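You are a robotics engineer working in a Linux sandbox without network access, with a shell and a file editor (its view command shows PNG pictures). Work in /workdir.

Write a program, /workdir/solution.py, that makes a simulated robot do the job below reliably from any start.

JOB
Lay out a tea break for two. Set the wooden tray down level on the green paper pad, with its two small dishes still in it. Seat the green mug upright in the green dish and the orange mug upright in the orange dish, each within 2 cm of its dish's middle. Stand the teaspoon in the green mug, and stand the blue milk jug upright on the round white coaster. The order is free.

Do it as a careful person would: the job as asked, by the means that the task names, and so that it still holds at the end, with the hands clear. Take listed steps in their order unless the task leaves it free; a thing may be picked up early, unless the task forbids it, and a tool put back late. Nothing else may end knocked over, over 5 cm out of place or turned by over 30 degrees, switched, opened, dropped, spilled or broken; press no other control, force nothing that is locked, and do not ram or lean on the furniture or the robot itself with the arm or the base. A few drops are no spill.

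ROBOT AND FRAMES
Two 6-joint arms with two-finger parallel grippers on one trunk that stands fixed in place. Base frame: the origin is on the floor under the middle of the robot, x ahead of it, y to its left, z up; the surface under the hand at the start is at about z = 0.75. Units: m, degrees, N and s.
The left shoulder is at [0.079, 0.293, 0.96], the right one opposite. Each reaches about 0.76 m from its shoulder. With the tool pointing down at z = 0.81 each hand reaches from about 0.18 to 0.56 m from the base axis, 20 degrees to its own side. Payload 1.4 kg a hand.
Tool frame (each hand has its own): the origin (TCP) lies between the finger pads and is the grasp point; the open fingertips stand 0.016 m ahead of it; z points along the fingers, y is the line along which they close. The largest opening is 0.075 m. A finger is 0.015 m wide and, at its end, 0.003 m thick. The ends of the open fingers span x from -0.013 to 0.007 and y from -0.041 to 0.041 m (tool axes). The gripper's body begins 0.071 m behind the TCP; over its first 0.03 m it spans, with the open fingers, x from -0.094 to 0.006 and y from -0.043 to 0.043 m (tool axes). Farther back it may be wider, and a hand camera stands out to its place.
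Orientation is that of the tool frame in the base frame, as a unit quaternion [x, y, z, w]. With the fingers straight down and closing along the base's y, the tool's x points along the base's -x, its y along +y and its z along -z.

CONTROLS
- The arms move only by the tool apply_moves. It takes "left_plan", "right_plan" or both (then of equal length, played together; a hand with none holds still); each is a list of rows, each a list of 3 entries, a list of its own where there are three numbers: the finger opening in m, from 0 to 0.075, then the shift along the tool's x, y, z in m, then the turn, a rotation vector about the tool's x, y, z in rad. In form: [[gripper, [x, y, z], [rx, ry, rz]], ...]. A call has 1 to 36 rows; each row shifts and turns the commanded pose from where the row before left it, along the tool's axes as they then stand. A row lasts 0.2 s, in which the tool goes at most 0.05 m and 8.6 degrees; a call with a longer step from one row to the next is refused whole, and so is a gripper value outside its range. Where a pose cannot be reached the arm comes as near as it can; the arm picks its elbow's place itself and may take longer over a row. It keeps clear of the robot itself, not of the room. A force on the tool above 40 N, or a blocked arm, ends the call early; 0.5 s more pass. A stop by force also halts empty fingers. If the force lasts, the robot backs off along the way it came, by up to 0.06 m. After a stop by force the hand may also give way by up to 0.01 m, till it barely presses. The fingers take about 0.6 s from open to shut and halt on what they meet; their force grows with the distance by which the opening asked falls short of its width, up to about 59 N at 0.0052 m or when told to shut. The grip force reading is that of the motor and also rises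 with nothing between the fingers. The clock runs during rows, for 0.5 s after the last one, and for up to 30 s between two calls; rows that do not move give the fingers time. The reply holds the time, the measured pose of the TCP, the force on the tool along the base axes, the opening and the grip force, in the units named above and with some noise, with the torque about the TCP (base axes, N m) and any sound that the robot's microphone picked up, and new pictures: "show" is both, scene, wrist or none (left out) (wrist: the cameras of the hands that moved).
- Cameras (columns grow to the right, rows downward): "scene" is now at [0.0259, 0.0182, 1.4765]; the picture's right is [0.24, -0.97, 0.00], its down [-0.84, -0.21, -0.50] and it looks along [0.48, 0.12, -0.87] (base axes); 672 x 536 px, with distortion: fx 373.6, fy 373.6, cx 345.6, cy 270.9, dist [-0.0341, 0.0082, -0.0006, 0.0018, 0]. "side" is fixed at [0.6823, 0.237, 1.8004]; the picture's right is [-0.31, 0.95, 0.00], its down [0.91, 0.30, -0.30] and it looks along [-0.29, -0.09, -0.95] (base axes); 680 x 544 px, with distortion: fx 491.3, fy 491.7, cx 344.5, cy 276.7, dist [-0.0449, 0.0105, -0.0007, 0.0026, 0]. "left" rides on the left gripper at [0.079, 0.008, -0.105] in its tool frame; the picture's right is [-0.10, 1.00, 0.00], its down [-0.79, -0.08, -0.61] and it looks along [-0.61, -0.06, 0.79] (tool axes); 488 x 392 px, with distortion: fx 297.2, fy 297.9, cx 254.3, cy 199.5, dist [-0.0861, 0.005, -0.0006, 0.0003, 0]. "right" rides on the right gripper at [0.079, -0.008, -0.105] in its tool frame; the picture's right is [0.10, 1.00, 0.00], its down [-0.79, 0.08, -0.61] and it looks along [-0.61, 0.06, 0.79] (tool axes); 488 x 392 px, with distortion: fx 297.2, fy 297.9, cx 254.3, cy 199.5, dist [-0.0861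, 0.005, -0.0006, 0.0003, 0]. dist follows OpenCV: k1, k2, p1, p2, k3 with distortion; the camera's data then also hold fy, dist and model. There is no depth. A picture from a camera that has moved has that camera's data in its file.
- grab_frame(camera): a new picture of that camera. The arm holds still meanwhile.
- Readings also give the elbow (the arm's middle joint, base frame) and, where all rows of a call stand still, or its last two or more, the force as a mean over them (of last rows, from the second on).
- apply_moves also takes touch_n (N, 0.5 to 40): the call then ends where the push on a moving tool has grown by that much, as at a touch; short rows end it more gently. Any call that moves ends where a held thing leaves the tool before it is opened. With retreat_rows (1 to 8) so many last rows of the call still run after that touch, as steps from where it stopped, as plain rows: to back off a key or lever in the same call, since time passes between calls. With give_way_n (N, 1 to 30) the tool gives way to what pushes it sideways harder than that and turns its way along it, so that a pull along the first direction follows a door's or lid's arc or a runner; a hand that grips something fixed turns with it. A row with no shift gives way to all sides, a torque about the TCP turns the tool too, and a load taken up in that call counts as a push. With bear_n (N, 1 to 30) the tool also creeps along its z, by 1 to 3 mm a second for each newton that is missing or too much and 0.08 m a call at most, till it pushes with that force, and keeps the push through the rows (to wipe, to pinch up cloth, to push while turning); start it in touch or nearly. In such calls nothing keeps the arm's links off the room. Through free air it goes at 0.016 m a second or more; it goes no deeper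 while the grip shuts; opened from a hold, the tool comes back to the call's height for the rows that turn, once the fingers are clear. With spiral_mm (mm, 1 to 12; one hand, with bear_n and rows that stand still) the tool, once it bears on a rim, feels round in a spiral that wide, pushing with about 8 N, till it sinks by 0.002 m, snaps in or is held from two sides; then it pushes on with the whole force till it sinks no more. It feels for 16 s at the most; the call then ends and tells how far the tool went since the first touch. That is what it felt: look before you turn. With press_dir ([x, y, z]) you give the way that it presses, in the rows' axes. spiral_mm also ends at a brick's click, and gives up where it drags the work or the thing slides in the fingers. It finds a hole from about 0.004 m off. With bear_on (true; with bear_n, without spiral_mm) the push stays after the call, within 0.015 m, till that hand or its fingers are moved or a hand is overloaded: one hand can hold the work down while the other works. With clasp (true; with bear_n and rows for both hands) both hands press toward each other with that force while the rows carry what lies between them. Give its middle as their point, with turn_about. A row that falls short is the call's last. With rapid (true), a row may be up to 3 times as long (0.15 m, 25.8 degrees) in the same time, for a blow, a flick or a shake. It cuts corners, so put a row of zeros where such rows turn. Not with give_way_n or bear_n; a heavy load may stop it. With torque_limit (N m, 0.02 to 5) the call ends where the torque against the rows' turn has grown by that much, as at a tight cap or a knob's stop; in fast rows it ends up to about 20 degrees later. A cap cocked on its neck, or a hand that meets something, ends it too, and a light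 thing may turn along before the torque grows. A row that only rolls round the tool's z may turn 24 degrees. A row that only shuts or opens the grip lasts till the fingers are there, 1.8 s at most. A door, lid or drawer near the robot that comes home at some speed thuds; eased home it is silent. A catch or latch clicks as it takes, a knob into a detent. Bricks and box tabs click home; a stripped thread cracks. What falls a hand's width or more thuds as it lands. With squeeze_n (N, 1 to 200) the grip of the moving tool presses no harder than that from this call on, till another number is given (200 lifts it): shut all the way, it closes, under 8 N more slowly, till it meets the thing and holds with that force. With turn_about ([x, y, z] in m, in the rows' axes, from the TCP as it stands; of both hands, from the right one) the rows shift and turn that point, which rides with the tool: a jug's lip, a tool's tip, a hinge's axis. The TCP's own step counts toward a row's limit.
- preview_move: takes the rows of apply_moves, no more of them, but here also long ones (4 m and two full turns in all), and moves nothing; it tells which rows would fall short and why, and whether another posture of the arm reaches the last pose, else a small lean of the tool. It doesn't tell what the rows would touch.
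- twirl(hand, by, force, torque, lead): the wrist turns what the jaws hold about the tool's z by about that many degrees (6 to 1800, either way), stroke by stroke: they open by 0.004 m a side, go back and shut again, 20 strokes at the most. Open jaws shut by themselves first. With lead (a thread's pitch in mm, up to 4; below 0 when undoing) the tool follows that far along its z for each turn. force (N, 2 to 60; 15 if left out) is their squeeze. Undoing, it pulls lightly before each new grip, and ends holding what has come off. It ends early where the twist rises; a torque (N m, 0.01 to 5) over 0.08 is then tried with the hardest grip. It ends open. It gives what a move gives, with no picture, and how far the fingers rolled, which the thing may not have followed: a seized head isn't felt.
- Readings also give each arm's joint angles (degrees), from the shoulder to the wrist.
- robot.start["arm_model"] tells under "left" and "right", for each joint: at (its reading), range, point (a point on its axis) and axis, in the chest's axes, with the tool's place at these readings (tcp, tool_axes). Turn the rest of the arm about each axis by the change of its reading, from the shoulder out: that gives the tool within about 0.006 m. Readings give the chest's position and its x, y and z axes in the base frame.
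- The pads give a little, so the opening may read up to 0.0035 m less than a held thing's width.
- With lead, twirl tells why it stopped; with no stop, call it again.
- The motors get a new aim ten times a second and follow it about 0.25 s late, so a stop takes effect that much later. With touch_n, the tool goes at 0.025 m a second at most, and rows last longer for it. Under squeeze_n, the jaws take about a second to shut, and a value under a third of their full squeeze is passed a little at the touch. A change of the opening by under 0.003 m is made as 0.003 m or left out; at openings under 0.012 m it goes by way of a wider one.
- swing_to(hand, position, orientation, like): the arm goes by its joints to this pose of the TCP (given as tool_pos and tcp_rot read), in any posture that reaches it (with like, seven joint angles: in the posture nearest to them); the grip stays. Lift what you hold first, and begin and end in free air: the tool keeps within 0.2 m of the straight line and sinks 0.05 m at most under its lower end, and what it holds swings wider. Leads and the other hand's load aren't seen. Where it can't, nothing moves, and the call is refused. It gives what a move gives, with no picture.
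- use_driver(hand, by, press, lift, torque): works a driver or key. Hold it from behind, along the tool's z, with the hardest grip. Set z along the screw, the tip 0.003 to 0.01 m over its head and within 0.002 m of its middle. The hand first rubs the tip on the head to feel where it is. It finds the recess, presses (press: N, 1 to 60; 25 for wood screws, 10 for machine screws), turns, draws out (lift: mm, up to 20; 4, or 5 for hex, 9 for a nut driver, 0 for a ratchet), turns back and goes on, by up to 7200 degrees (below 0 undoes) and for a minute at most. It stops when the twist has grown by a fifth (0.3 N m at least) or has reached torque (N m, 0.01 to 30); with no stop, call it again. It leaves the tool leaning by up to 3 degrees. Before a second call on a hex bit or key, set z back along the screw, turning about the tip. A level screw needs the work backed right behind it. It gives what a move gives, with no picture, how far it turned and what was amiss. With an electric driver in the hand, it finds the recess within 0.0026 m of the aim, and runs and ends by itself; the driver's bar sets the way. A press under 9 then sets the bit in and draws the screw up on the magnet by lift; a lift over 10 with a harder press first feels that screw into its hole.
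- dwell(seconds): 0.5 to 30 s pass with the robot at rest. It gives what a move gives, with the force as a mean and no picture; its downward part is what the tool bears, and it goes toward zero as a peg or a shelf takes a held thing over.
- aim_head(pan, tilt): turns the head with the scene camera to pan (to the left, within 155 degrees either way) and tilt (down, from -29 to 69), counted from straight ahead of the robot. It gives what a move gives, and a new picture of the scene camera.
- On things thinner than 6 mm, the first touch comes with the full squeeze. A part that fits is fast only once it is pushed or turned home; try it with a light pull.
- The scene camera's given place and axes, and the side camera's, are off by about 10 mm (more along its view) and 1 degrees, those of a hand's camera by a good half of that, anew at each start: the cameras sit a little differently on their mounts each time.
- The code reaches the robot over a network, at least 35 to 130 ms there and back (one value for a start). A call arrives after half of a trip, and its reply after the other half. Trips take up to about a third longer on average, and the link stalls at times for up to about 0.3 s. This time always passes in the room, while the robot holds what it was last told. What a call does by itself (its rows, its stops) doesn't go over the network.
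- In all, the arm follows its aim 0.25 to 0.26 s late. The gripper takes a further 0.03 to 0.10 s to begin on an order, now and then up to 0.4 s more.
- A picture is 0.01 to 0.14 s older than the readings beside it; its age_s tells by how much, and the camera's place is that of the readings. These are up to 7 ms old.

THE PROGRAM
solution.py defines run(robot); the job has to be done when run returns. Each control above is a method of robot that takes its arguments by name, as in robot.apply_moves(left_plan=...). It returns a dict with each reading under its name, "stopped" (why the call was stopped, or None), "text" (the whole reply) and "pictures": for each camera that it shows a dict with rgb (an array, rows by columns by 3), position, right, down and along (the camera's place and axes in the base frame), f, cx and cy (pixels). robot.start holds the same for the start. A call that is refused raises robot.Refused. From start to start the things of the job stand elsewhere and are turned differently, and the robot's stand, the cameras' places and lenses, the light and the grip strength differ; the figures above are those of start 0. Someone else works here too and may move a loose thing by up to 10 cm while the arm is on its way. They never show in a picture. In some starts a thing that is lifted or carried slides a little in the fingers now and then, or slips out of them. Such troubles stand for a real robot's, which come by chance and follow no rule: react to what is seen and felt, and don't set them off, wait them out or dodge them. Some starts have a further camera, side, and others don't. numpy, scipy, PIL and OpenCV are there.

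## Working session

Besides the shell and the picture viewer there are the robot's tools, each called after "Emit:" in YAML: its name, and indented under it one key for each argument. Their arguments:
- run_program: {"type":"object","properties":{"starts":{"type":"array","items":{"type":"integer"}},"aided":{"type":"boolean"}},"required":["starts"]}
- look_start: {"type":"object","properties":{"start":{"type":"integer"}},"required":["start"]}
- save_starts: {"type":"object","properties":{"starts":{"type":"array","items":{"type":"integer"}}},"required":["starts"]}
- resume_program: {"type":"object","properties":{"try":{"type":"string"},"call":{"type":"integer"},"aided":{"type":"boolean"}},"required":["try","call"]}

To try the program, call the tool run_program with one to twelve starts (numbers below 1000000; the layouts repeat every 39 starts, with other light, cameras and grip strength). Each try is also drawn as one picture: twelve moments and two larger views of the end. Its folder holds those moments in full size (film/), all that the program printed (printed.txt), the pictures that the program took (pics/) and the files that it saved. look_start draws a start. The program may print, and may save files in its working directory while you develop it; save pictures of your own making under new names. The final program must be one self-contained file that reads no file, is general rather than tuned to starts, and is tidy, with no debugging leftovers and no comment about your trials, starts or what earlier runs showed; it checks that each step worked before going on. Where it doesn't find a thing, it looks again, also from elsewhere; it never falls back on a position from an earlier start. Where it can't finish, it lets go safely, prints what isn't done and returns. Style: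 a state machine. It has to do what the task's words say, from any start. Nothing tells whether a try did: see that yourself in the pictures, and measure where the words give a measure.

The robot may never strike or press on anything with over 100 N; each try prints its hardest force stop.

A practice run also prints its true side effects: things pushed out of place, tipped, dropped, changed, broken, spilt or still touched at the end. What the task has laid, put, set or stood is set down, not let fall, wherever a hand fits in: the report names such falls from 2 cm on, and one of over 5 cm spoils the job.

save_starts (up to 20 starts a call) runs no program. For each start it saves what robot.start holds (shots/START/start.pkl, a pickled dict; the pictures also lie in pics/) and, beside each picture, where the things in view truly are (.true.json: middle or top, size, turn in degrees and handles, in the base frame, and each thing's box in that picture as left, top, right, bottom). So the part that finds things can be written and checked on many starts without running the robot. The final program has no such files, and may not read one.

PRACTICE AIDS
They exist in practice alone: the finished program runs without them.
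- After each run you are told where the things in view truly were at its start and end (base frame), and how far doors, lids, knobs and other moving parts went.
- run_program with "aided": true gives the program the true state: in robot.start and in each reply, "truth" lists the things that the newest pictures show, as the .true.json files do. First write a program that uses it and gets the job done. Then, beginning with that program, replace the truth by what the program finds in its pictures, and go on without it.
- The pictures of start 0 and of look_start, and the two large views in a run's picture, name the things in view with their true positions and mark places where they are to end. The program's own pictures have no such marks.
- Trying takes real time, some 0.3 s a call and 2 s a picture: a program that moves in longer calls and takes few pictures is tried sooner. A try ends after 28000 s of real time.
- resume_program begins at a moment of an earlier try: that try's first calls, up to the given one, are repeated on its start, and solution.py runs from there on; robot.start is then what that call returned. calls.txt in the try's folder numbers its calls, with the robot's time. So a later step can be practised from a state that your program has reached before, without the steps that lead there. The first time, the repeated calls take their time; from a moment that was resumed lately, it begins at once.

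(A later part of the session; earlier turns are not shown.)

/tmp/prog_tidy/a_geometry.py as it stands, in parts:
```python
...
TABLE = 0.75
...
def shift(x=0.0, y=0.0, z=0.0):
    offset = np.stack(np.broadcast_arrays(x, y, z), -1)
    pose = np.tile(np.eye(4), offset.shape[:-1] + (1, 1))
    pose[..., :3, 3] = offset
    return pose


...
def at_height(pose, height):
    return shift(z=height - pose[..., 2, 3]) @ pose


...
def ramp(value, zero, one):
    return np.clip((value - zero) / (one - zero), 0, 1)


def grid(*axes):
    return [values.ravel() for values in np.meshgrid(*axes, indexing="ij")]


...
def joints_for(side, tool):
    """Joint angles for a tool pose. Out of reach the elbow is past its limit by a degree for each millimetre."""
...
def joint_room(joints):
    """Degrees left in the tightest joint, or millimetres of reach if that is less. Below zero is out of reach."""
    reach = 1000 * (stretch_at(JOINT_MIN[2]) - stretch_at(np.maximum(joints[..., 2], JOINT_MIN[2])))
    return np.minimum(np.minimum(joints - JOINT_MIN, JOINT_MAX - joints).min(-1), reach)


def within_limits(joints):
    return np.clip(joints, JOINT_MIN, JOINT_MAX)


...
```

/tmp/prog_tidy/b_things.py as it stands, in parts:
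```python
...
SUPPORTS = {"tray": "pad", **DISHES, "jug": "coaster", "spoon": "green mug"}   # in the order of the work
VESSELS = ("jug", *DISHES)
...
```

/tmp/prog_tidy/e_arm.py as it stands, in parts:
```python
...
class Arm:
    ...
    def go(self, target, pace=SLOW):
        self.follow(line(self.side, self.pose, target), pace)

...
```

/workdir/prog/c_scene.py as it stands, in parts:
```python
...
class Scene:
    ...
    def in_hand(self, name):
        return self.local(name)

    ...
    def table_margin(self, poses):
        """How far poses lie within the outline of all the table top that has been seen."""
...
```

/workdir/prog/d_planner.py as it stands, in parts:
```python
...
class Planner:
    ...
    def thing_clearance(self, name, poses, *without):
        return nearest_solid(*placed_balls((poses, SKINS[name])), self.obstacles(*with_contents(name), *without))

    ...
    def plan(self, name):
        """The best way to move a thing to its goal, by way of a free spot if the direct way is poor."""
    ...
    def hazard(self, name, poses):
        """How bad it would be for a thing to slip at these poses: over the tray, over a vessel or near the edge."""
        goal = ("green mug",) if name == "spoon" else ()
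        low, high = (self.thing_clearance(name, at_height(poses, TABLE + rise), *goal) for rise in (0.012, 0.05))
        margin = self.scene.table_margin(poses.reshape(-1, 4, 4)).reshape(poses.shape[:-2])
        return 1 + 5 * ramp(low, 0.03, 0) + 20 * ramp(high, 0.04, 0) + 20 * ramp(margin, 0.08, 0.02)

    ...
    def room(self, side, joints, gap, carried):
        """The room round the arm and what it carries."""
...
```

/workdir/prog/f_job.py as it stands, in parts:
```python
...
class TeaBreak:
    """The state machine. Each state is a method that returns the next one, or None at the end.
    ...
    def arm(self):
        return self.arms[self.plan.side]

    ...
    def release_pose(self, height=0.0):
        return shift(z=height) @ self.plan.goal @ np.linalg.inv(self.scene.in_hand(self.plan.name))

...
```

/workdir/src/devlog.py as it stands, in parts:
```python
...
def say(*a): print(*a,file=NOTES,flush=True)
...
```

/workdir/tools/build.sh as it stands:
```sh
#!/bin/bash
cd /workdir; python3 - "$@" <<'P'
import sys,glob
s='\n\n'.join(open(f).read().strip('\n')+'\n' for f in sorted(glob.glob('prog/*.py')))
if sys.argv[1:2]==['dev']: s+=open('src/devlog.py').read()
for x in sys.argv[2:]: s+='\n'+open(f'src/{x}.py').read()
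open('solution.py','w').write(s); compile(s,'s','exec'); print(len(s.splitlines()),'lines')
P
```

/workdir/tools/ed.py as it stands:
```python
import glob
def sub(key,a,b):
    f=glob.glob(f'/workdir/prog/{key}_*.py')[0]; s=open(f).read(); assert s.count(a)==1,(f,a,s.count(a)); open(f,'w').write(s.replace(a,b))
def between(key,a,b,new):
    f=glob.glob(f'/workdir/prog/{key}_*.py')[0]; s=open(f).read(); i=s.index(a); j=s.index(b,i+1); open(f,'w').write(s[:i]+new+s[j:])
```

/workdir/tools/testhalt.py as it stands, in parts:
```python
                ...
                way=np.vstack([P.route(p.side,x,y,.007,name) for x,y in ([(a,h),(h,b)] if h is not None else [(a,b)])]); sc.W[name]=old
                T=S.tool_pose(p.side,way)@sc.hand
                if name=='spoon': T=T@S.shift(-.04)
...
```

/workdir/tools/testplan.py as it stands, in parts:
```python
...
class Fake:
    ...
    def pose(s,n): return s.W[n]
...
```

View /workdir/out/m3.png

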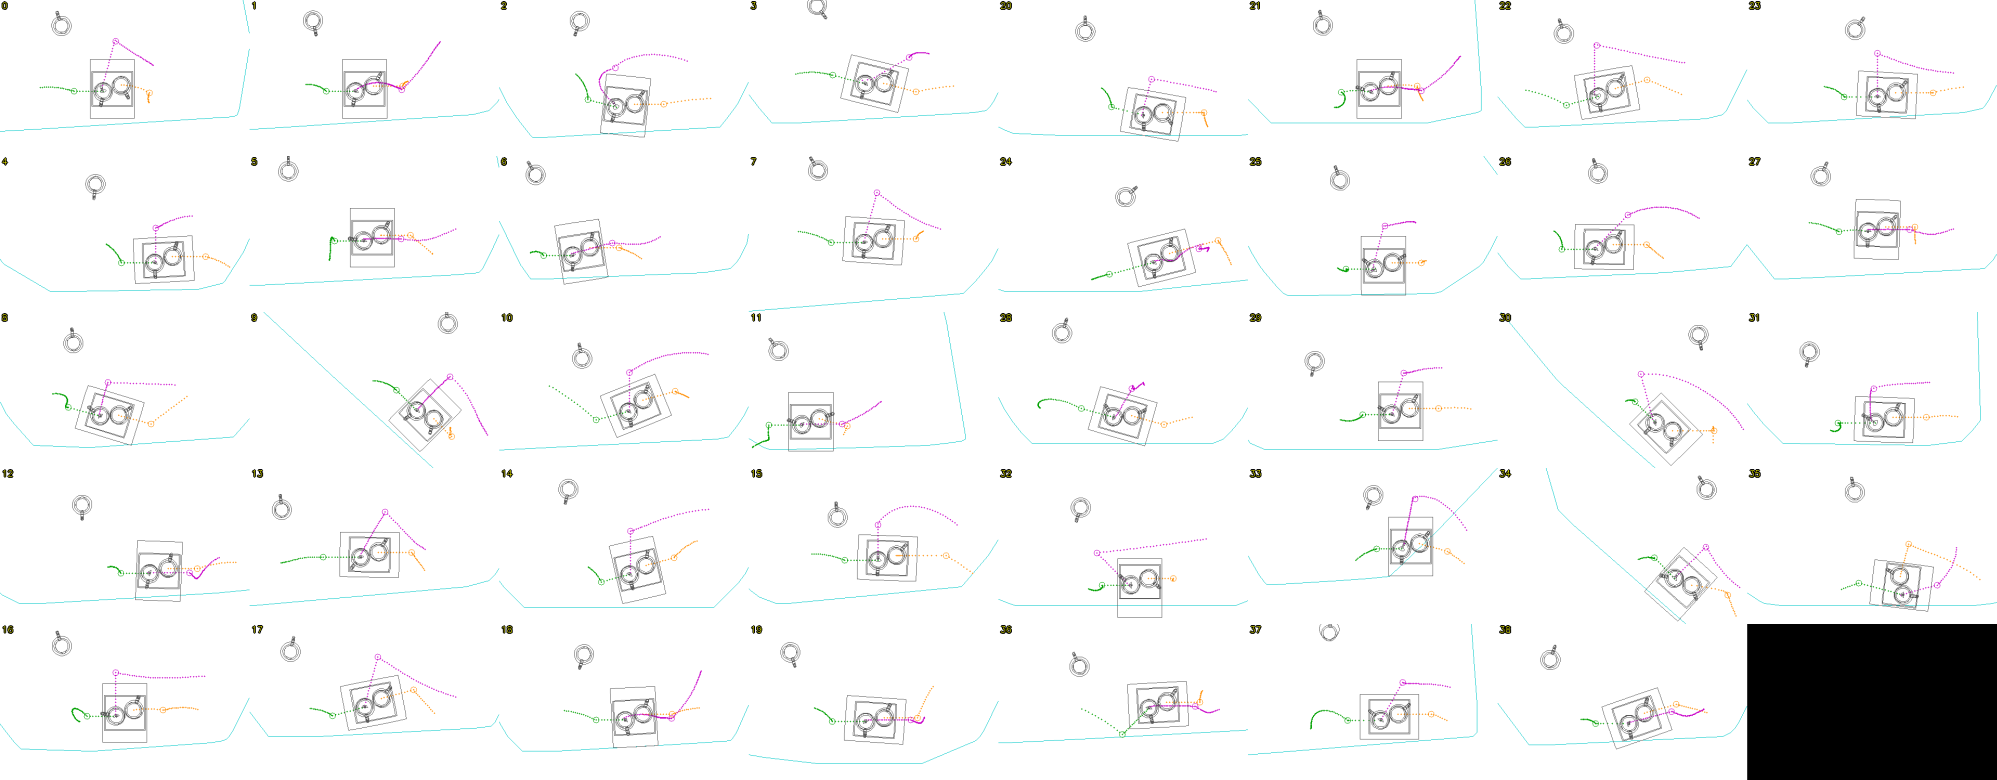

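```bash
cd /workdir; python3 - <<'P'
import sys; sys.path.insert(0,'tools')
from ed import *
between('d','    def hazard(self','    def room(self','''    def hazard(self, name, poses):
        """How bad it would be for a thing to slip at these poses: over the tray, over a vessel or near the edge."""
        goal = ("green mug",) if name == "spoon" else ()
        low, high = (self.thing_clearance(name, at_height(poses, TABLE + rise), *goal) for rise in (0.012, 0.1))
        margin = self.scene.table_margin(poses.reshape(-1, 4, 4)).reshape(poses.shape[:-2])
        return 1 + 5 * ramp(low, 0.03, 0) + 20 * ramp(high, 0.03, 0) + 20 * ramp(margin, 0.08, 0.02)

    def halt(self, side, name, end):
        """A tool pose beside the tray by way of which a held thing passes over the least, or None."""
        start, goal = self.scene.pose(name), end @ self.scene.in_hand(name)
        reach, towards = grid(np.arange(0.1, 0.26, 0.02), np.radians(np.arange(0, 360, 10)))
        offsets = shift(reach * np.cos(towards), reach * np.sin(towards), (start - goal)[2, 3] * (name in VESSELS))
        joints = joints_for(side, offsets @ end)
        usable = (joint_room(joints) > 3) & (self.room(side, within_limits(joints), 0.01, name) > 0.015)
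        usable &= self.thing_clearance(name, at_height(offsets @ goal, TABLE + 0.012)) > 0.015
        if not usable.any():
            return None
        poses, cost = offsets[usable] @ goal, 0
        for other_end in (start, goal):
            legs = (other_end - poses)[:, :2, 3].T
            cost += np.hypot(*legs) * self.hazard(name, shift(*np.linspace(0, legs, 16, axis=1)) @ poses).mean(0)
        return offsets[usable][cost.argmin()] @ end

''')
P
export OMP_NUM_THREADS=1; OUT=out/m2.png python3 tools/testhalt.py $(seq 20 38) > /tmp/cmp/h2.txt 2>&1 & python3 tools/testhalt.py $(seq 0 19) > /tmp/cmp/h1.txt; wait; cat /tmp/cmp/h[12].txt | grep -E "NOHALT|max(7|8|9|1[0-9]|2[3-9])[0-9] |room-|room[0-9] "; python3 -c "
import cv2,numpy as np
a,b=cv2.imread('out/m1.png'),cv2.imread('out/m2.png'); cv2.imwrite('out/m3.png',cv2.resize(np.hstack([a,b]),None,fx=.52,fy=.52,interpolation=cv2.INTER_AREA))"
```

```text
11 gre len397 max92 room23 0.0s | ora len202 max63 room11 0.1s | spo len610 max215 room28 0.1s
13 gre len393 max63 room23 0.1s | ora len253 max63 room11 0.1s | spo len820 max234 room28 0.1s
26 gre len244 max63 room23 0.1s | ora len272 max63 room13 0.1s | spo len627 max248 room28 0.0s
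36 gre len404 max63 room23 0.0s | ora len198 max62 room14 0.1s | spo len928 max249 room28 0.1s
```

View /workdir/out/m3.png

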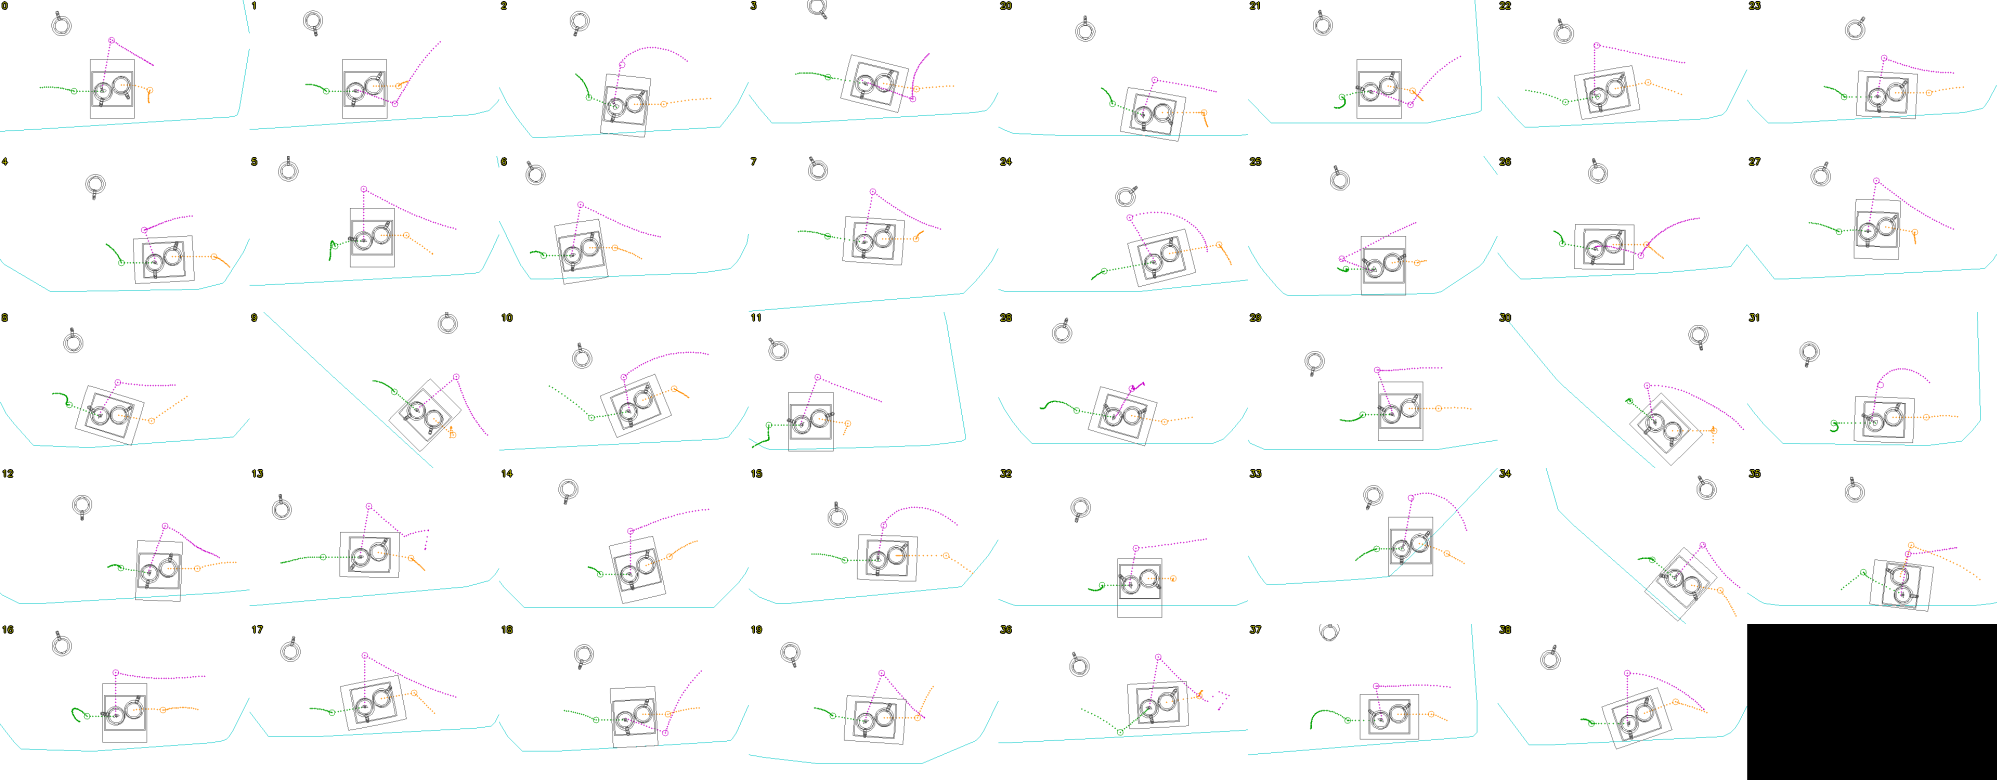

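```bash
cd /workdir; export OMP_NUM_THREADS=1; PROG=/tmp/prog_tidy python3 tools/testroute.py 11 36; sed -i "s/^                T=S.tool_pose(p.side,way)@sc.hand/                if os.environ.get('V')==name: print(np.round(way[::max(1,len(way)\/\/25)]).astype(int))\n&/" tools/testhalt.py; V=spoon python3 tools/testhalt.py 36; V='green mug' python3 tools/testhalt.py 36 11
```

```text
11 gre len272 mean42 max62 tilt0 room15 0.1s | ora len147 mean50 max62 tilt0 room11 0.2s | jug len208 mean25 max30 tilt0 room19 0.0s
36 gre len329 mean41 max62 tilt0 room16 0.4s | ora len187 mean46 max62 tilt0 room14 0.1s | jug len177 mean25 max30 tilt0 room19 0.0s
[[-36  54  67  62  -4  54]
 [-36  52  64  67  -4  54]
 [-36  50  60  73  -4  54]
 [-36  50  55  79  -4  54]
 [-36  50  47  86  -4  54]
 [-36  53  36  87  -4  54]
 [-36  58  19  87  -4  54]
 [-36  55  19  87  -4  54]
 [-36  54  19  87  -4  54]
 [-31  52  19  87  -2  55]
 [-27  45  31  87   1  55]
 [-22  37  46  82   4  55]
 [-17  31  55  73   8  55]
 [-12  27  63  64  12  54]
 [ -7  25  69  55  16  53]
 [ -2  23  73  47  21  50]
 [  2  22  77  39  25  47]
 [  6  22  81  30  29  43]
 [ 10  23  84  20  32  38]
 [ 13  25  86  10  35  31]
 [ 16  27  87  -1  37  24]
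 [ 18  31  88 -12  37  16]
 [ 20  35  87 -22  37   8]
 [ 21  37  86 -26  36   4]
 [ 21  37  86 -26  36   4]
 [ 21  37  86 -26  36   4]
 [ 23  32  94 -29  38   4]
 [ 25  27 101 -32  40   4]
 [ 27  23 108 -34  42   5]
 [ 30  19 114 -35  44   5]
 [ 32  14 119 -36  47   5]
 [ 35  10 124 -37  50   6]
 [ 39   6 129 -36  54   7]
 [ 43   3 132 -36  57   8]
 [ 45   1 134 -35  59   9]]
36 gre len404 max63 room23 0.1s | ora len198 max62 room14 0.1s | spo len928 max249 room28 0.1s
[[-26  30  95  60  -9  64]
 [-26  30  95  60  -9  64]
 [-26  30  95  60  -9  64]
 [-29  29  97  58  -9  67]
 [-31  27  99  57  -9  71]
 [-33  26 101  56 -10  74]
 [-36  25 103  54 -10  78]
 [-38  24 105  53 -10  81]
 [-40  23 106  52 -10  85]
 [-42  22 108  51 -10  89]
 [-45  21 109  50 -10  93]
 [-47  20 110  49 -10  97]
 [-48  19 111  48 -10 101]
 [-50  19 112  47 -10 105]
 [-52  18 113  46  -9 109]
 [-54  18 113  45  -9 114]
 [-54  18 113  45  -9 114]
 [-54  18 113  45  -9 114]
 [-54  18 113  45  -9 114]
 [-54  18 113  45  -9 114]
 [-54  18 113  45  -9 114]
 [-53  20 110  46  -9 114]
 [-53  22 105  49  -9 114]
 [-53  24 101  51  -9 114]
 [-53  26  96  54  -9 114]
 [-53  28  92  55  -9 114]
 [-53  31  88  57  -9 114]
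 [-53  33  84  58  -9 114]
 [-53  35  80  61  -9 114]
 [-53  38  76  63  -9 114]
 [-53  40  72  64  -9 114]
 [-53  42  68  66  -9 115]
 [-53  45  64  67  -9 115]
 [-53  47  59  69  -9 115]
 [-53  50  55  71  -9 115]
 [-53  52  50  73  -9 115]
 [-52  55  46  75  -9 115]
 [-52  57  41  78  -9 115]
 [-52  60  35  80  -9 115]
 [-52  64  28  83  -9 115]
 [-52  64  28  83  -9 115]
 [-52  64  28  83  -9 115]]
36 gre len404 max63 room23 0.0s | ora len198 max62 room14 0.1s | spo len928 max249 room28 0.1s
[[ 73  14 116  50   0 -47]
 [ 73  11 112  57   0 -47]
 [ 73  10 109  60   0 -47]
 [ 71  10 108  61   0 -39]
 [ 69  10 107  62   0 -31]
 [ 67  10 107  63   0 -23]
 [ 65  11 106  64   0 -15]
 [ 63  11 105  64   0  -7]
 [ 61  11 105  64   0   1]
 [ 58  12 105  64   0   8]
 [ 56  12 105  63   0  16]
 [ 54  12 105  62   0  24]
 [ 52  13 106  61   0  32]
 [ 50  14 106  60   0  40]
 [ 48  14 107  59   0  48]
 [ 46  15 107  58   0  56]
 [ 43  16 108  56   0  63]
 [ 41  17 109  55   0  71]
 [ 39  18 109  53   0  79]
 [ 37  18 110  52   0  87]
 [ 35  19 109  52   0  95]
 [ 33  19 109  52   0 103]
 [ 31  19 109  52   0 111]
 [ 31  19 109  52   0 111]
 [ 31  19 109  52   0 111]
 [ 28  18 111  52   0 108]
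 [ 24  14 112  54   0 104]
 [ 19  11 114  55   0  99]
 [ 13   9 116  55   0  93]
 [  8   8 116  56   0  88]
 [  2   7 116  56   0  82]
 [  2   7 116  56   0  82]]
11 gre len397 max92 room23 0.0s | ora len202 max63 room11 0.1s | spo len610 max215 room28 0.0s
```

```bash
cd /workdir; python3 - <<'P'
import sys; sys.path.insert(0,'tools')
from ed import *
between('d','    def hazard(self','    def room(self','''    def hazard(self, name, starts, end):
        """The lengths of straight ways, with more weight where a thing would slip out over others or near the edge."""
        legs = (end - starts)[:, :2, 3].T
        poses = (shift(*np.linspace(0, legs, 16, axis=1)) @ starts).reshape(-1, 4, 4)
        goal = ("green mug",) if name == "spoon" else ()
        low, high = (self.thing_clearance(name, at_height(poses, TABLE + rise), *goal) for rise in (0.012, 0.1))
        harm = 5 * ramp(low, 0.03, 0) + 20 * ramp(high, 0.03, 0) + 20 * ramp(self.scene.table_margin(poses), 0.08, 0.02)
        return np.hypot(*legs) * (1 + harm.reshape(16, -1).mean(0))

    def halt(self, side, name, end):
        """A tool pose beside the tray from which a held thing can safely be taken in, or None."""
        start, goal = self.scene.pose(name), end @ self.scene.in_hand(name)
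        reach, towards = grid(np.arange(0.1, 0.26, 0.02), np.radians(np.arange(0, 360, 10)))
        offsets = shift(reach * np.cos(towards), reach * np.sin(towards), (start - goal)[2, 3] * (name in VESSELS))
        poses, joints = offsets @ goal, joints_for(side, offsets @ end)
        usable = (joint_room(joints) > 3) & (self.room(side, within_limits(joints), 0.01, name) > 0.015)
        usable &= self.thing_clearance(name, at_height(poses, TABLE + 0.012)) > 0.015
        usable &= self.scene.table_margin(poses) > 0.06
        cost = np.where(usable, self.hazard(name, poses, start) + self.hazard(name, poses, goal), np.inf)
        return offsets[cost.argmin()] @ end if cost.min() < self.hazard(name, goal[None], start)[0] + 0.5 else None

''')
P
export OMP_NUM_THREADS=1; OUT=out/m2.png python3 tools/testhalt.py $(seq 20 38) > /tmp/cmp/h2.txt 2>&1 & python3 tools/testhalt.py $(seq 0 19) > /tmp/cmp/h1.txt; wait; cat /tmp/cmp/h[12].txt | grep -E "NOHALT|max(7|8|9|1[0-9]|2[3-9])[0-9] |room-|room[0-9] |Error"; awk 'length>120' prog/*.py; tools/build.sh dev; cat src/drop.py
```

```text
11 gre len397 max92 room23 0.3s | ora len202 max63 room11 0.4s | spo len610 max215 room28 0.2s
13 gre len393 max63 room23 0.3s | ora len253 max63 room11 0.3s | spo len820 max234 room28 0.3s
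26 gre len244 max63 room23 0.3s | ora len272 max63 room13 0.4s | spo len627 max248 room28 0.3s
33 gre len252 max63 room23 0.3s | ora NOHALT len246 max62 room14 0.3s | spo len638 max209 room29 0.3s
35 gre len362 max62 room25 0.4s | ora len540 max63 room14 0.4s | spo NOHALT len580 max263 room28 0.3s
36 gre NOHALT len330 max63 room23 0.3s | ora len198 max62 room14 0.3s | spo len928 max249 room28 0.2s
2007 lines
for k in ('jug','spoon'): del SUPPORTS[k]
TRIES_PER_THING=6
DROPPED=set(); _travel=TeaBreak.travel
RNG=np.random.default_rng()
def travel(s,arm,target,pace=FAST,carried=None):
    if carried in DISHES and s.plan.final and carried not in DROPPED:
        DROPPED.add(carried); way=s.planner.route(arm.side,arm.pose,target,arm.gap,carried)
        P=np.linalg.inv(s.scene.pose('tray'))@tool_pose(arm.side,way)@s.scene.in_hand(carried)
        out=(abs(P[:,:2,3])-TRAY_HALF).max(1); d=RNG.uniform(-.03,.025); i=max(2,int(np.argmin(abs(out-d))))
        arm.follow(way[:i+1],pace); arm.relax(); arm.set_fingers(0.03); say('DROP',carried,round(out[i],3)); raise Stopped('drop')
    return _travel(s,arm,target,pace,carried)
TeaBreak.travel=travel
```

```bash
cd /workdir; cat > src/shove.py <<'P'
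for k in ('jug','spoon'): del SUPPORTS[k]
DONE=[]; _carry=TeaBreak.carry
def carry(s):
    if s.plan.name=='orange mug' and s.plan.final and not DONE:
        DONE.append(1); arm=s.arm; low=shift(z=-0.015)@arm.pose; arm.go(low)
        arm.go(at_height(s.release_pose(),low[2,3])); arm.go(shift(z=0.05)@arm.pose); say('SHOVED')
    return _carry(s)
TeaBreak.carry=carry
P
tools/build.sh dev shove
```

```text
2016 lines
```

Emit:
run_program:
  starts: [13,2,30]
  aided: true

```text
start 13: the program ran to its end; ended at 467 s after 243 calls; force stops 0; side effects: none; picture: runs/023_start13/film.png
truly, at the start (base frame, m): finished work tray middle [0.65, 0.06, 0.765], turned -90.0 degrees; paper pad middle [0.433, 0.023, 0.753], turned -1.0 degrees; mug middle [0.394, 0.429, 0.797], turned -90.0 degrees; clay trinket dish middle [0.635, 0.104, 0.764], turned -90.0 degrees; mug middle [0.36, -0.261, 0.797], turned -90.0 degrees; clay trinket dish middle [0.665, 0.016, 0.764], turned -90.0 degrees; teaspoon middle [0.671, -0.221, 0.757], turned 142.0 degrees; milk jug middle [0.551, 0.296, 0.8], turned 0.0 degrees; coaster blank middle [0.649, 0.445, 0.752], turned -163.0 degrees
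truly, at the end (base frame, m): finished work tray middle [0.435, 0.022, 0.772], turned -90.0 degrees; paper pad middle [0.433, 0.023, 0.753], turned -1.0 degrees; mug middle [0.428, 0.076, 0.827], turned 59.0 degrees; clay trinket dish middle [0.421, 0.065, 0.771], turned -89.0 degrees; mug middle [0.462, -0.034, 0.827], turned -41.0 degrees; clay trinket dish middle [0.449, -0.022, 0.771], turned -90.0 degrees; teaspoon middle [0.671, -0.221, 0.757], turned 142.0 degrees; milk jug middle [0.551, 0.296, 0.8], turned 0.0 degrees; coaster blank middle [0.649, 0.445, 0.752], turned -163.0 degrees
tries {'tray': 6, 'green mug': 2, 'orange mug': 3} stops 1 t 466.6

start 2: the program ran to its end; ended at 515 s after 272 calls; force stops 0; side effects: none; picture: runs/023_start2/film.png
truly, at the start (base frame, m): finished work tray middle [0.6, -0.036, 0.765], turned -90.0 degrees; paper pad middle [0.342, -0.007, 0.753], turned -96.0 degrees; mug middle [0.493, 0.213, 0.797], turned -90.0 degrees; clay trinket dish middle [0.585, 0.008, 0.764], turned -90.0 degrees; mug middle [0.377, -0.436, 0.797], turned -90.0 degrees; clay trinket dish middle [0.615, -0.08, 0.764], turned -90.0 degrees; teaspoon middle [0.562, -0.309, 0.757], turned 139.0 degrees; milk jug middle [0.473, 0.392, 0.8], turned -131.0 degrees; coaster blank middle [0.749, 0.213, 0.752], turned -178.0 degrees
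truly, at the end (base frame, m): finished work tray middle [0.342, -0.005, 0.772], turned -97.0 degrees; paper pad middle [0.342, -0.007, 0.753], turned -96.0 degrees; mug middle [0.335, 0.057, 0.827], turned 74.0 degrees; clay trinket dish middle [0.331, 0.04, 0.771], turned -92.0 degrees; mug middle [0.366, -0.049, 0.827], turned 2.0 degrees; clay trinket dish middle [0.349, -0.051, 0.771], turned -95.0 degrees; teaspoon middle [0.562, -0.309, 0.757], turned 139.0 degrees; milk jug middle [0.473, 0.392, 0.8], turned -131.0 degrees; coaster blank middle [0.749, 0.213, 0.752], turned -178.0 degrees
tries {'tray': 5, 'green mug': 4, 'orange mug': 3} stops 1 t 514.9

start 30: the program ran to its end; ended at 580 s after 302 calls; force stops 0; side effects: none; picture: runs/023_start30/film.png
truly, at the start (base frame, m): finished work tray middle [0.46, -0.389, 0.765], turned -135.0 degrees; paper pad middle [0.286, -0.21, 0.753], turned 135.0 degrees; mug middle [0.409, -0.03, 0.797], turned -135.0 degrees; clay trinket dish middle [0.48, -0.347, 0.764], turned -135.0 degrees; mug middle [0.207, -0.449, 0.797], turned -135.0 degrees; clay trinket dish middle [0.439, -0.431, 0.764], turned -135.0 degrees; teaspoon middle [0.286, -0.549, 0.757], turned -30.0 degrees; milk jug middle [0.611, 0.037, 0.8], turned -113.0 degrees; coaster blank middle [0.74, -0.366, 0.752], turned 60.0 degrees
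truly, at the end (base frame, m): finished work tray middle [0.28, -0.208, 0.772], turned -135.0 degrees; paper pad middle [0.286, -0.21, 0.753], turned 135.0 degrees; mug middle [0.3, -0.158, 0.827], turned 97.0 degrees; clay trinket dish middle [0.3, -0.171, 0.771], turned -127.0 degrees; mug middle [0.276, -0.252, 0.827], turned 0.0 degrees; clay trinket dish middle [0.261, -0.253, 0.771], turned -142.0 degrees; teaspoon middle [0.286, -0.549, 0.757], turned -30.0 degrees; milk jug middle [0.611, 0.037, 0.8], turned -113.0 degrees; coaster blank middle [0.74, -0.366, 0.752], turned 60.0 degrees
tries {'tray': 5, 'green mug': 3, 'orange mug': 7} stops 4 t 580.0
```

```bash
cd /workdir; for r in 023_start13 023_start2 023_start30; do echo == $r; grep -E "^(approach|back_off|recover|search|let_go|finish|SHOVED|bring)|STOPPED|MISSING" runs/$r/notes.txt | sed 's/  */ /g; s/\[ /[/g' | awk '/^approach/{printf "\n%s %s %s %s", $2,$4,$5,$6; next} /^ ?L/{sub(/.*MISSING/,"M"); printf " %s",$0; next} /STOPPED/{printf " STOP(%s)", substr($0,20,55); next} {g=$0; sub(/.*gap/,"",g); sub(/ .*/,"",g); printf " %s:%s", substr($1,1,5), ($1~/search|finish|SHOVED/?"":g)}' | cut -c1-260; echo; done
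```

```text
== 023_start13
 M ['coaster', 'green mug', 'jug'] M []
c4 tray l [250 let_g:5.5
c27 green mug l bring:6.5 let_g:6.5
c52 orange mug r bring:6.8 SHOVE: let_g:6.8
c87 green mug* l STOP( in row 5 (left hand): the held thing left the tool; th) recov:0.0 back_:0.0
c102 orange mug* l let_g:6.8
c123 green mug* l back_:39.7
c130 green mug* l let_g:6.8
c151 tray l [251 let_g:5.5
c175 green mug l bring:8.0 let_g:8.0
c200 orange mug l let_g:5.1
c218 orange mug l bring:6.5 let_g:6.1 finis:

== 023_start2
 M ['jug', 'spoon'] M []
c4 tray r [251 let_g:5.7
c29 green mug l let_g:4.9
c47 green mug l bring:6.7 let_g:3.5
c70 green mug l bring:7.8 let_g:7.3
c96 orange mug r back_:39.7
c105 orange mug r bring:6.5 SHOVE: let_g:6.5
c136 green mug* l let_g:7.3
c158 orange mug* l let_g:6.2
c181 tray l [252 STOP(d in row 10 (left hand): the held thing left the tool; ) recov:0.0 back_:0.0
c194 tray l [251 let_g:5.7
c218 green mug l bring:7.8 let_g:7.3
c243 orange mug l bring:7.0 let_g:6.5 finis:

== 023_start30
 M []
c4 tray r [250 let_g:5.6
c38 green mug r bring:7.1 let_g:7.1
c64 orange mug r bring:8.1 SHOVE: let_g:8.1
c95 green mug* l let_g:4.0
c113 green mug* l let_g:6.2
c138 orange mug* r let_g:8.7
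c163 tray r [248 let_g:5.6
c193 green mug l back_:40.3
c202 green mug l bring:6.2 let_g:5.9
c227 orange mug r M ['orange mug'] back_:39.7 STOP(d in row 18 (right hand): the arm was blocked; the comm) recov:39.7 back_:39.7 M []
c238 orange mug r M ['orange mug'] back_:39.7 M []
c245 orange mug r M ['orange mug'] back_:39.7 STOP(d in row 18 (right hand): the arm was blocked; the comm) recov:39.7 back_:39.7 M []
c256 orange mug r M ['orange mug'] back_:39.7 M []
c263 orange mug r M ['orange mug'] back_:39.7 STOP(d in row 5 (right hand): the arm was blocked; the comma) recov:39.7 back_:39.7 STOP(d in row 16 (right hand): the arm was blocked; the comm) recov:39.7 back_:39.7 M []
c275 orange mug r bring:5.9 let_g:5.9 finis:
```

```bash
cd /workdir; awk '/^approach c227/{f=1} f' runs/023_start30/notes.txt | head -40 | cut -c1-150; cat tools/calls.py | head -20; OMP_NUM_THREADS=1 python3 tools/calls.py 023_start30 227 238 | cut -c1-220
```

```text
approach c227 t418 orange mug r [ 250 -521 1020] gap25.7 cost1.0 tilt9
  L95ri om?(4 12 -2 y7 t0/0) co?(7 20 -1 y0 t0/0) MISSING ['orange mug']
back_off c229 t422 orange mug r [ 606 -282  914] gap39.7 off[  5  21 -83  -7   2  -1]
survey c232 t429 
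   STOPPED 233 stopped in row 18 (right hand): the arm was blocked; the commanded pos
recover c233 t434 orange mug r [ 246 -515 1009] gap39.7
back_off c233 t434 orange mug r [ 246 -515 1009] gap39.7 off[-289 -271 -230    1  -17  -59]
survey c236 t439 
  L96sc om(2 12 0 y3 t0/0) co(7 19 -1 y0 t0/0) MISSING []
approach c238 t443 orange mug r [ 251 -523 1023] gap39.7 cost1.2 tilt20
  L97ri om?(3 13 0 y3 t0/0) co?(7 20 -1 y0 t0/0) MISSING ['orange mug']
back_off c240 t448 orange mug r [ 575 -299  928] gap39.7 off[-11  -3 -99   1   0   0]
survey c243 t454 
  L98sc om(3 12 0 y4 t0/0) co(7 19 -1 y0 t0/0) MISSING []
approach c245 t459 orange mug r [ 250 -521 1023] gap39.7 cost1.8 tilt20
  L99ri om?(4 12 0 y4 t0/0) co?(7 19 -1 y0 t0/0) MISSING ['orange mug']
back_off c247 t464 orange mug r [ 571 -279  919] gap39.7 off[  0  -1 -93  -1   3   0]
survey c250 t471 
   STOPPED 251 stopped in row 18 (right hand): the arm was blocked; the commanded pos
recover c251 t476 orange mug r [ 249 -519 1017] gap39.7
back_off c251 t476 orange mug r [ 249 -519 1017] gap39.7 off[ 340   43 -322   23    8   84]
survey c254 t481 
  L100sc om(3 12 0 y4 t0/0) co(7 19 -1 y0 t0/0) MISSING []
approach c256 t485 orange mug r [ 254 -523 1027] gap39.7 cost1.9 tilt10
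  L101ri om?(4 12 0 y4 t0/0) co?(7 19 -1 y0 t0/0) MISSING ['orange mug']
back_off c258 t492 orange mug r [ 630 -292  939] gap39.7 off[  27  -39 -103    9    4    2]
survey c261 t499 
  L102sc om(3 11 0 y4 t0/0) co(7 19 -1 y0 t0/0) MISSING []
approach c263 t506 orange mug r [ 251 -523 1021] gap39.7 cost2.3 tilt20
  L103ri om?(4 11 0 y4 t0/0) co?(8 19 -1 y0 t0/0) MISSING ['orange mug']
back_off c265 t511 orange mug r [ 573 -291  919] gap39.7 off[-10  -6 -90   2   1  -1]
   STOPPED 266 stopped in row 5 (right hand): the arm was blocked; the commanded pose
recover c266 t514 orange mug r [ 600 -294  955] gap39.7
back_off c266 t514 orange mug r [ 600 -294  955] gap39.7 off[ -41   12 -117   -4   -6    2]
survey c269 t519 
   STOPPED 270 stopped in row 16 (right hand): the arm was blocked; the commanded pos
recover c270 t523 orange mug r [ 243 -514 1018] gap39.7
back_off c270 t523 orange mug r [ 243 -514 1018] gap39.7 off[  14 -399 -205    2   13   -2]
survey c273 t529 
  L104sc om(4 11 0 y4 t0/0) co(7 18 -1 y0 t0/0) MISSING []
from dev import *
S=load('a')
LOG=pickle.load(open(f'runs/{sys.argv[1]}/log.pkl','rb')); key=sys.argv[4] if sys.argv[4:] else 'zzz'
np.set_printoptions(precision=1)
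for i in range(int(sys.argv[2]),int(sys.argv[3])+1):
    e=LOG[i]; r=e['reply']; a=e.get('args',{}); side='left' if 'left_plan' in a else 'right'
    c=['%s y%d t%d z%d'%((np.array(t['centre'][:2])*1000).astype(int),t['yaw'],t['tilt'],t['foot_top_z'][0]*1000) for t in r.get('truth',[]) if any(k in t['name'] for k in key.split(','))]
    if e['call']=='apply_moves': print(i,side[0],len(a[side+'_plan']),r['t'],(np.array(r[side+'_tool_pos'])*1000).astype(int),'g%.1f'%(r[side+'_finger_gap']*1000),np.round(np.delete(r[side+'_joint angles'],2)).astype(int),'F',np.round(r[side+'_wrist_force']).astype(int),*c)
    else: print(i,e['call'],*a.values(),*c)
227 aim_head -29.0 55
228 r 17 422.6 [ 589 -301  911] g39.7 [ -9  66  21  89  78 101] F [ 8 -2  0]
229 grab_frame right
230 r 5 424.8 [ 603 -304  923] g39.7 [ -9  64  23  85  78 101] F [1 0 2]
231 r 3 426.0 [ 602 -304  921] g39.7 [ -9  64  23  85  78 101] F [2 0 0]
232 r 14 429.4 [ 605 -312 1015] g39.7 [-10  57  17  87  77 101] F [-5  1  0]
233 r 18 434.0 [ 228 -503 1008] g39.7 [-52   5  93  79  88  -1] F [-3  4 -5]
234 r 4 435.4 [ 228 -503 1006] g39.7 [-52   5  93  79  88  -1] F [-2  2 -4]
235 r 3 436.6 [ 228 -504 1008] g39.7 [-52   5  93  79  88  -1] F [-2  3 -4]
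236 r 14 439.9 [ 254 -538 1089] g39.7 [-52   9  68  88  88  -1] F [ 0  0 -1]
237 r 8 442.1 [ 233 -511 1021] g39.7 [-52   5  89  80  87  -1] F [ 3 -3  2]
238 aim_head -29.0 55
```

```bash
cd /workdir && ls && wc -l prog/*.py && cat tools/build.sh && ls runs | tail -20
```

```text
out
pics
prog
runs
shots
solution.py
src
start0
tools
  181 prog/a_geometry.py
  194 prog/b_things.py
  696 prog/c_scene.py
  438 prog/d_planner.py
  103 prog/e_arm.py
  315 prog/f_job.py
 1927 total
#!/bin/bash
cd /workdir; python3 - "$@" <<'P'
import sys,glob
s='\n\n'.join(open(f).read().strip('\n')+'\n' for f in sorted(glob.glob('prog/*.py')))
if sys.argv[1:2]==['dev']: s+=open('src/devlog.py').read()
for x in sys.argv[2:]: s+='\n'+open(f'src/{x}.py').read()
open('solution.py','w').write(s); compile(s,'s','exec'); print(len(s.splitlines()),'lines')
P
020_start69
020_start73
020_start75
020_start77
021_start69
022_start1014
022_start1019
022_start1020
022_start1021
022_start1023
022_start1024
022_start1025
022_start1026
022_start1027
022_start1028
022_start1029
022_start1031
023_start13
023_start2
023_start30
```

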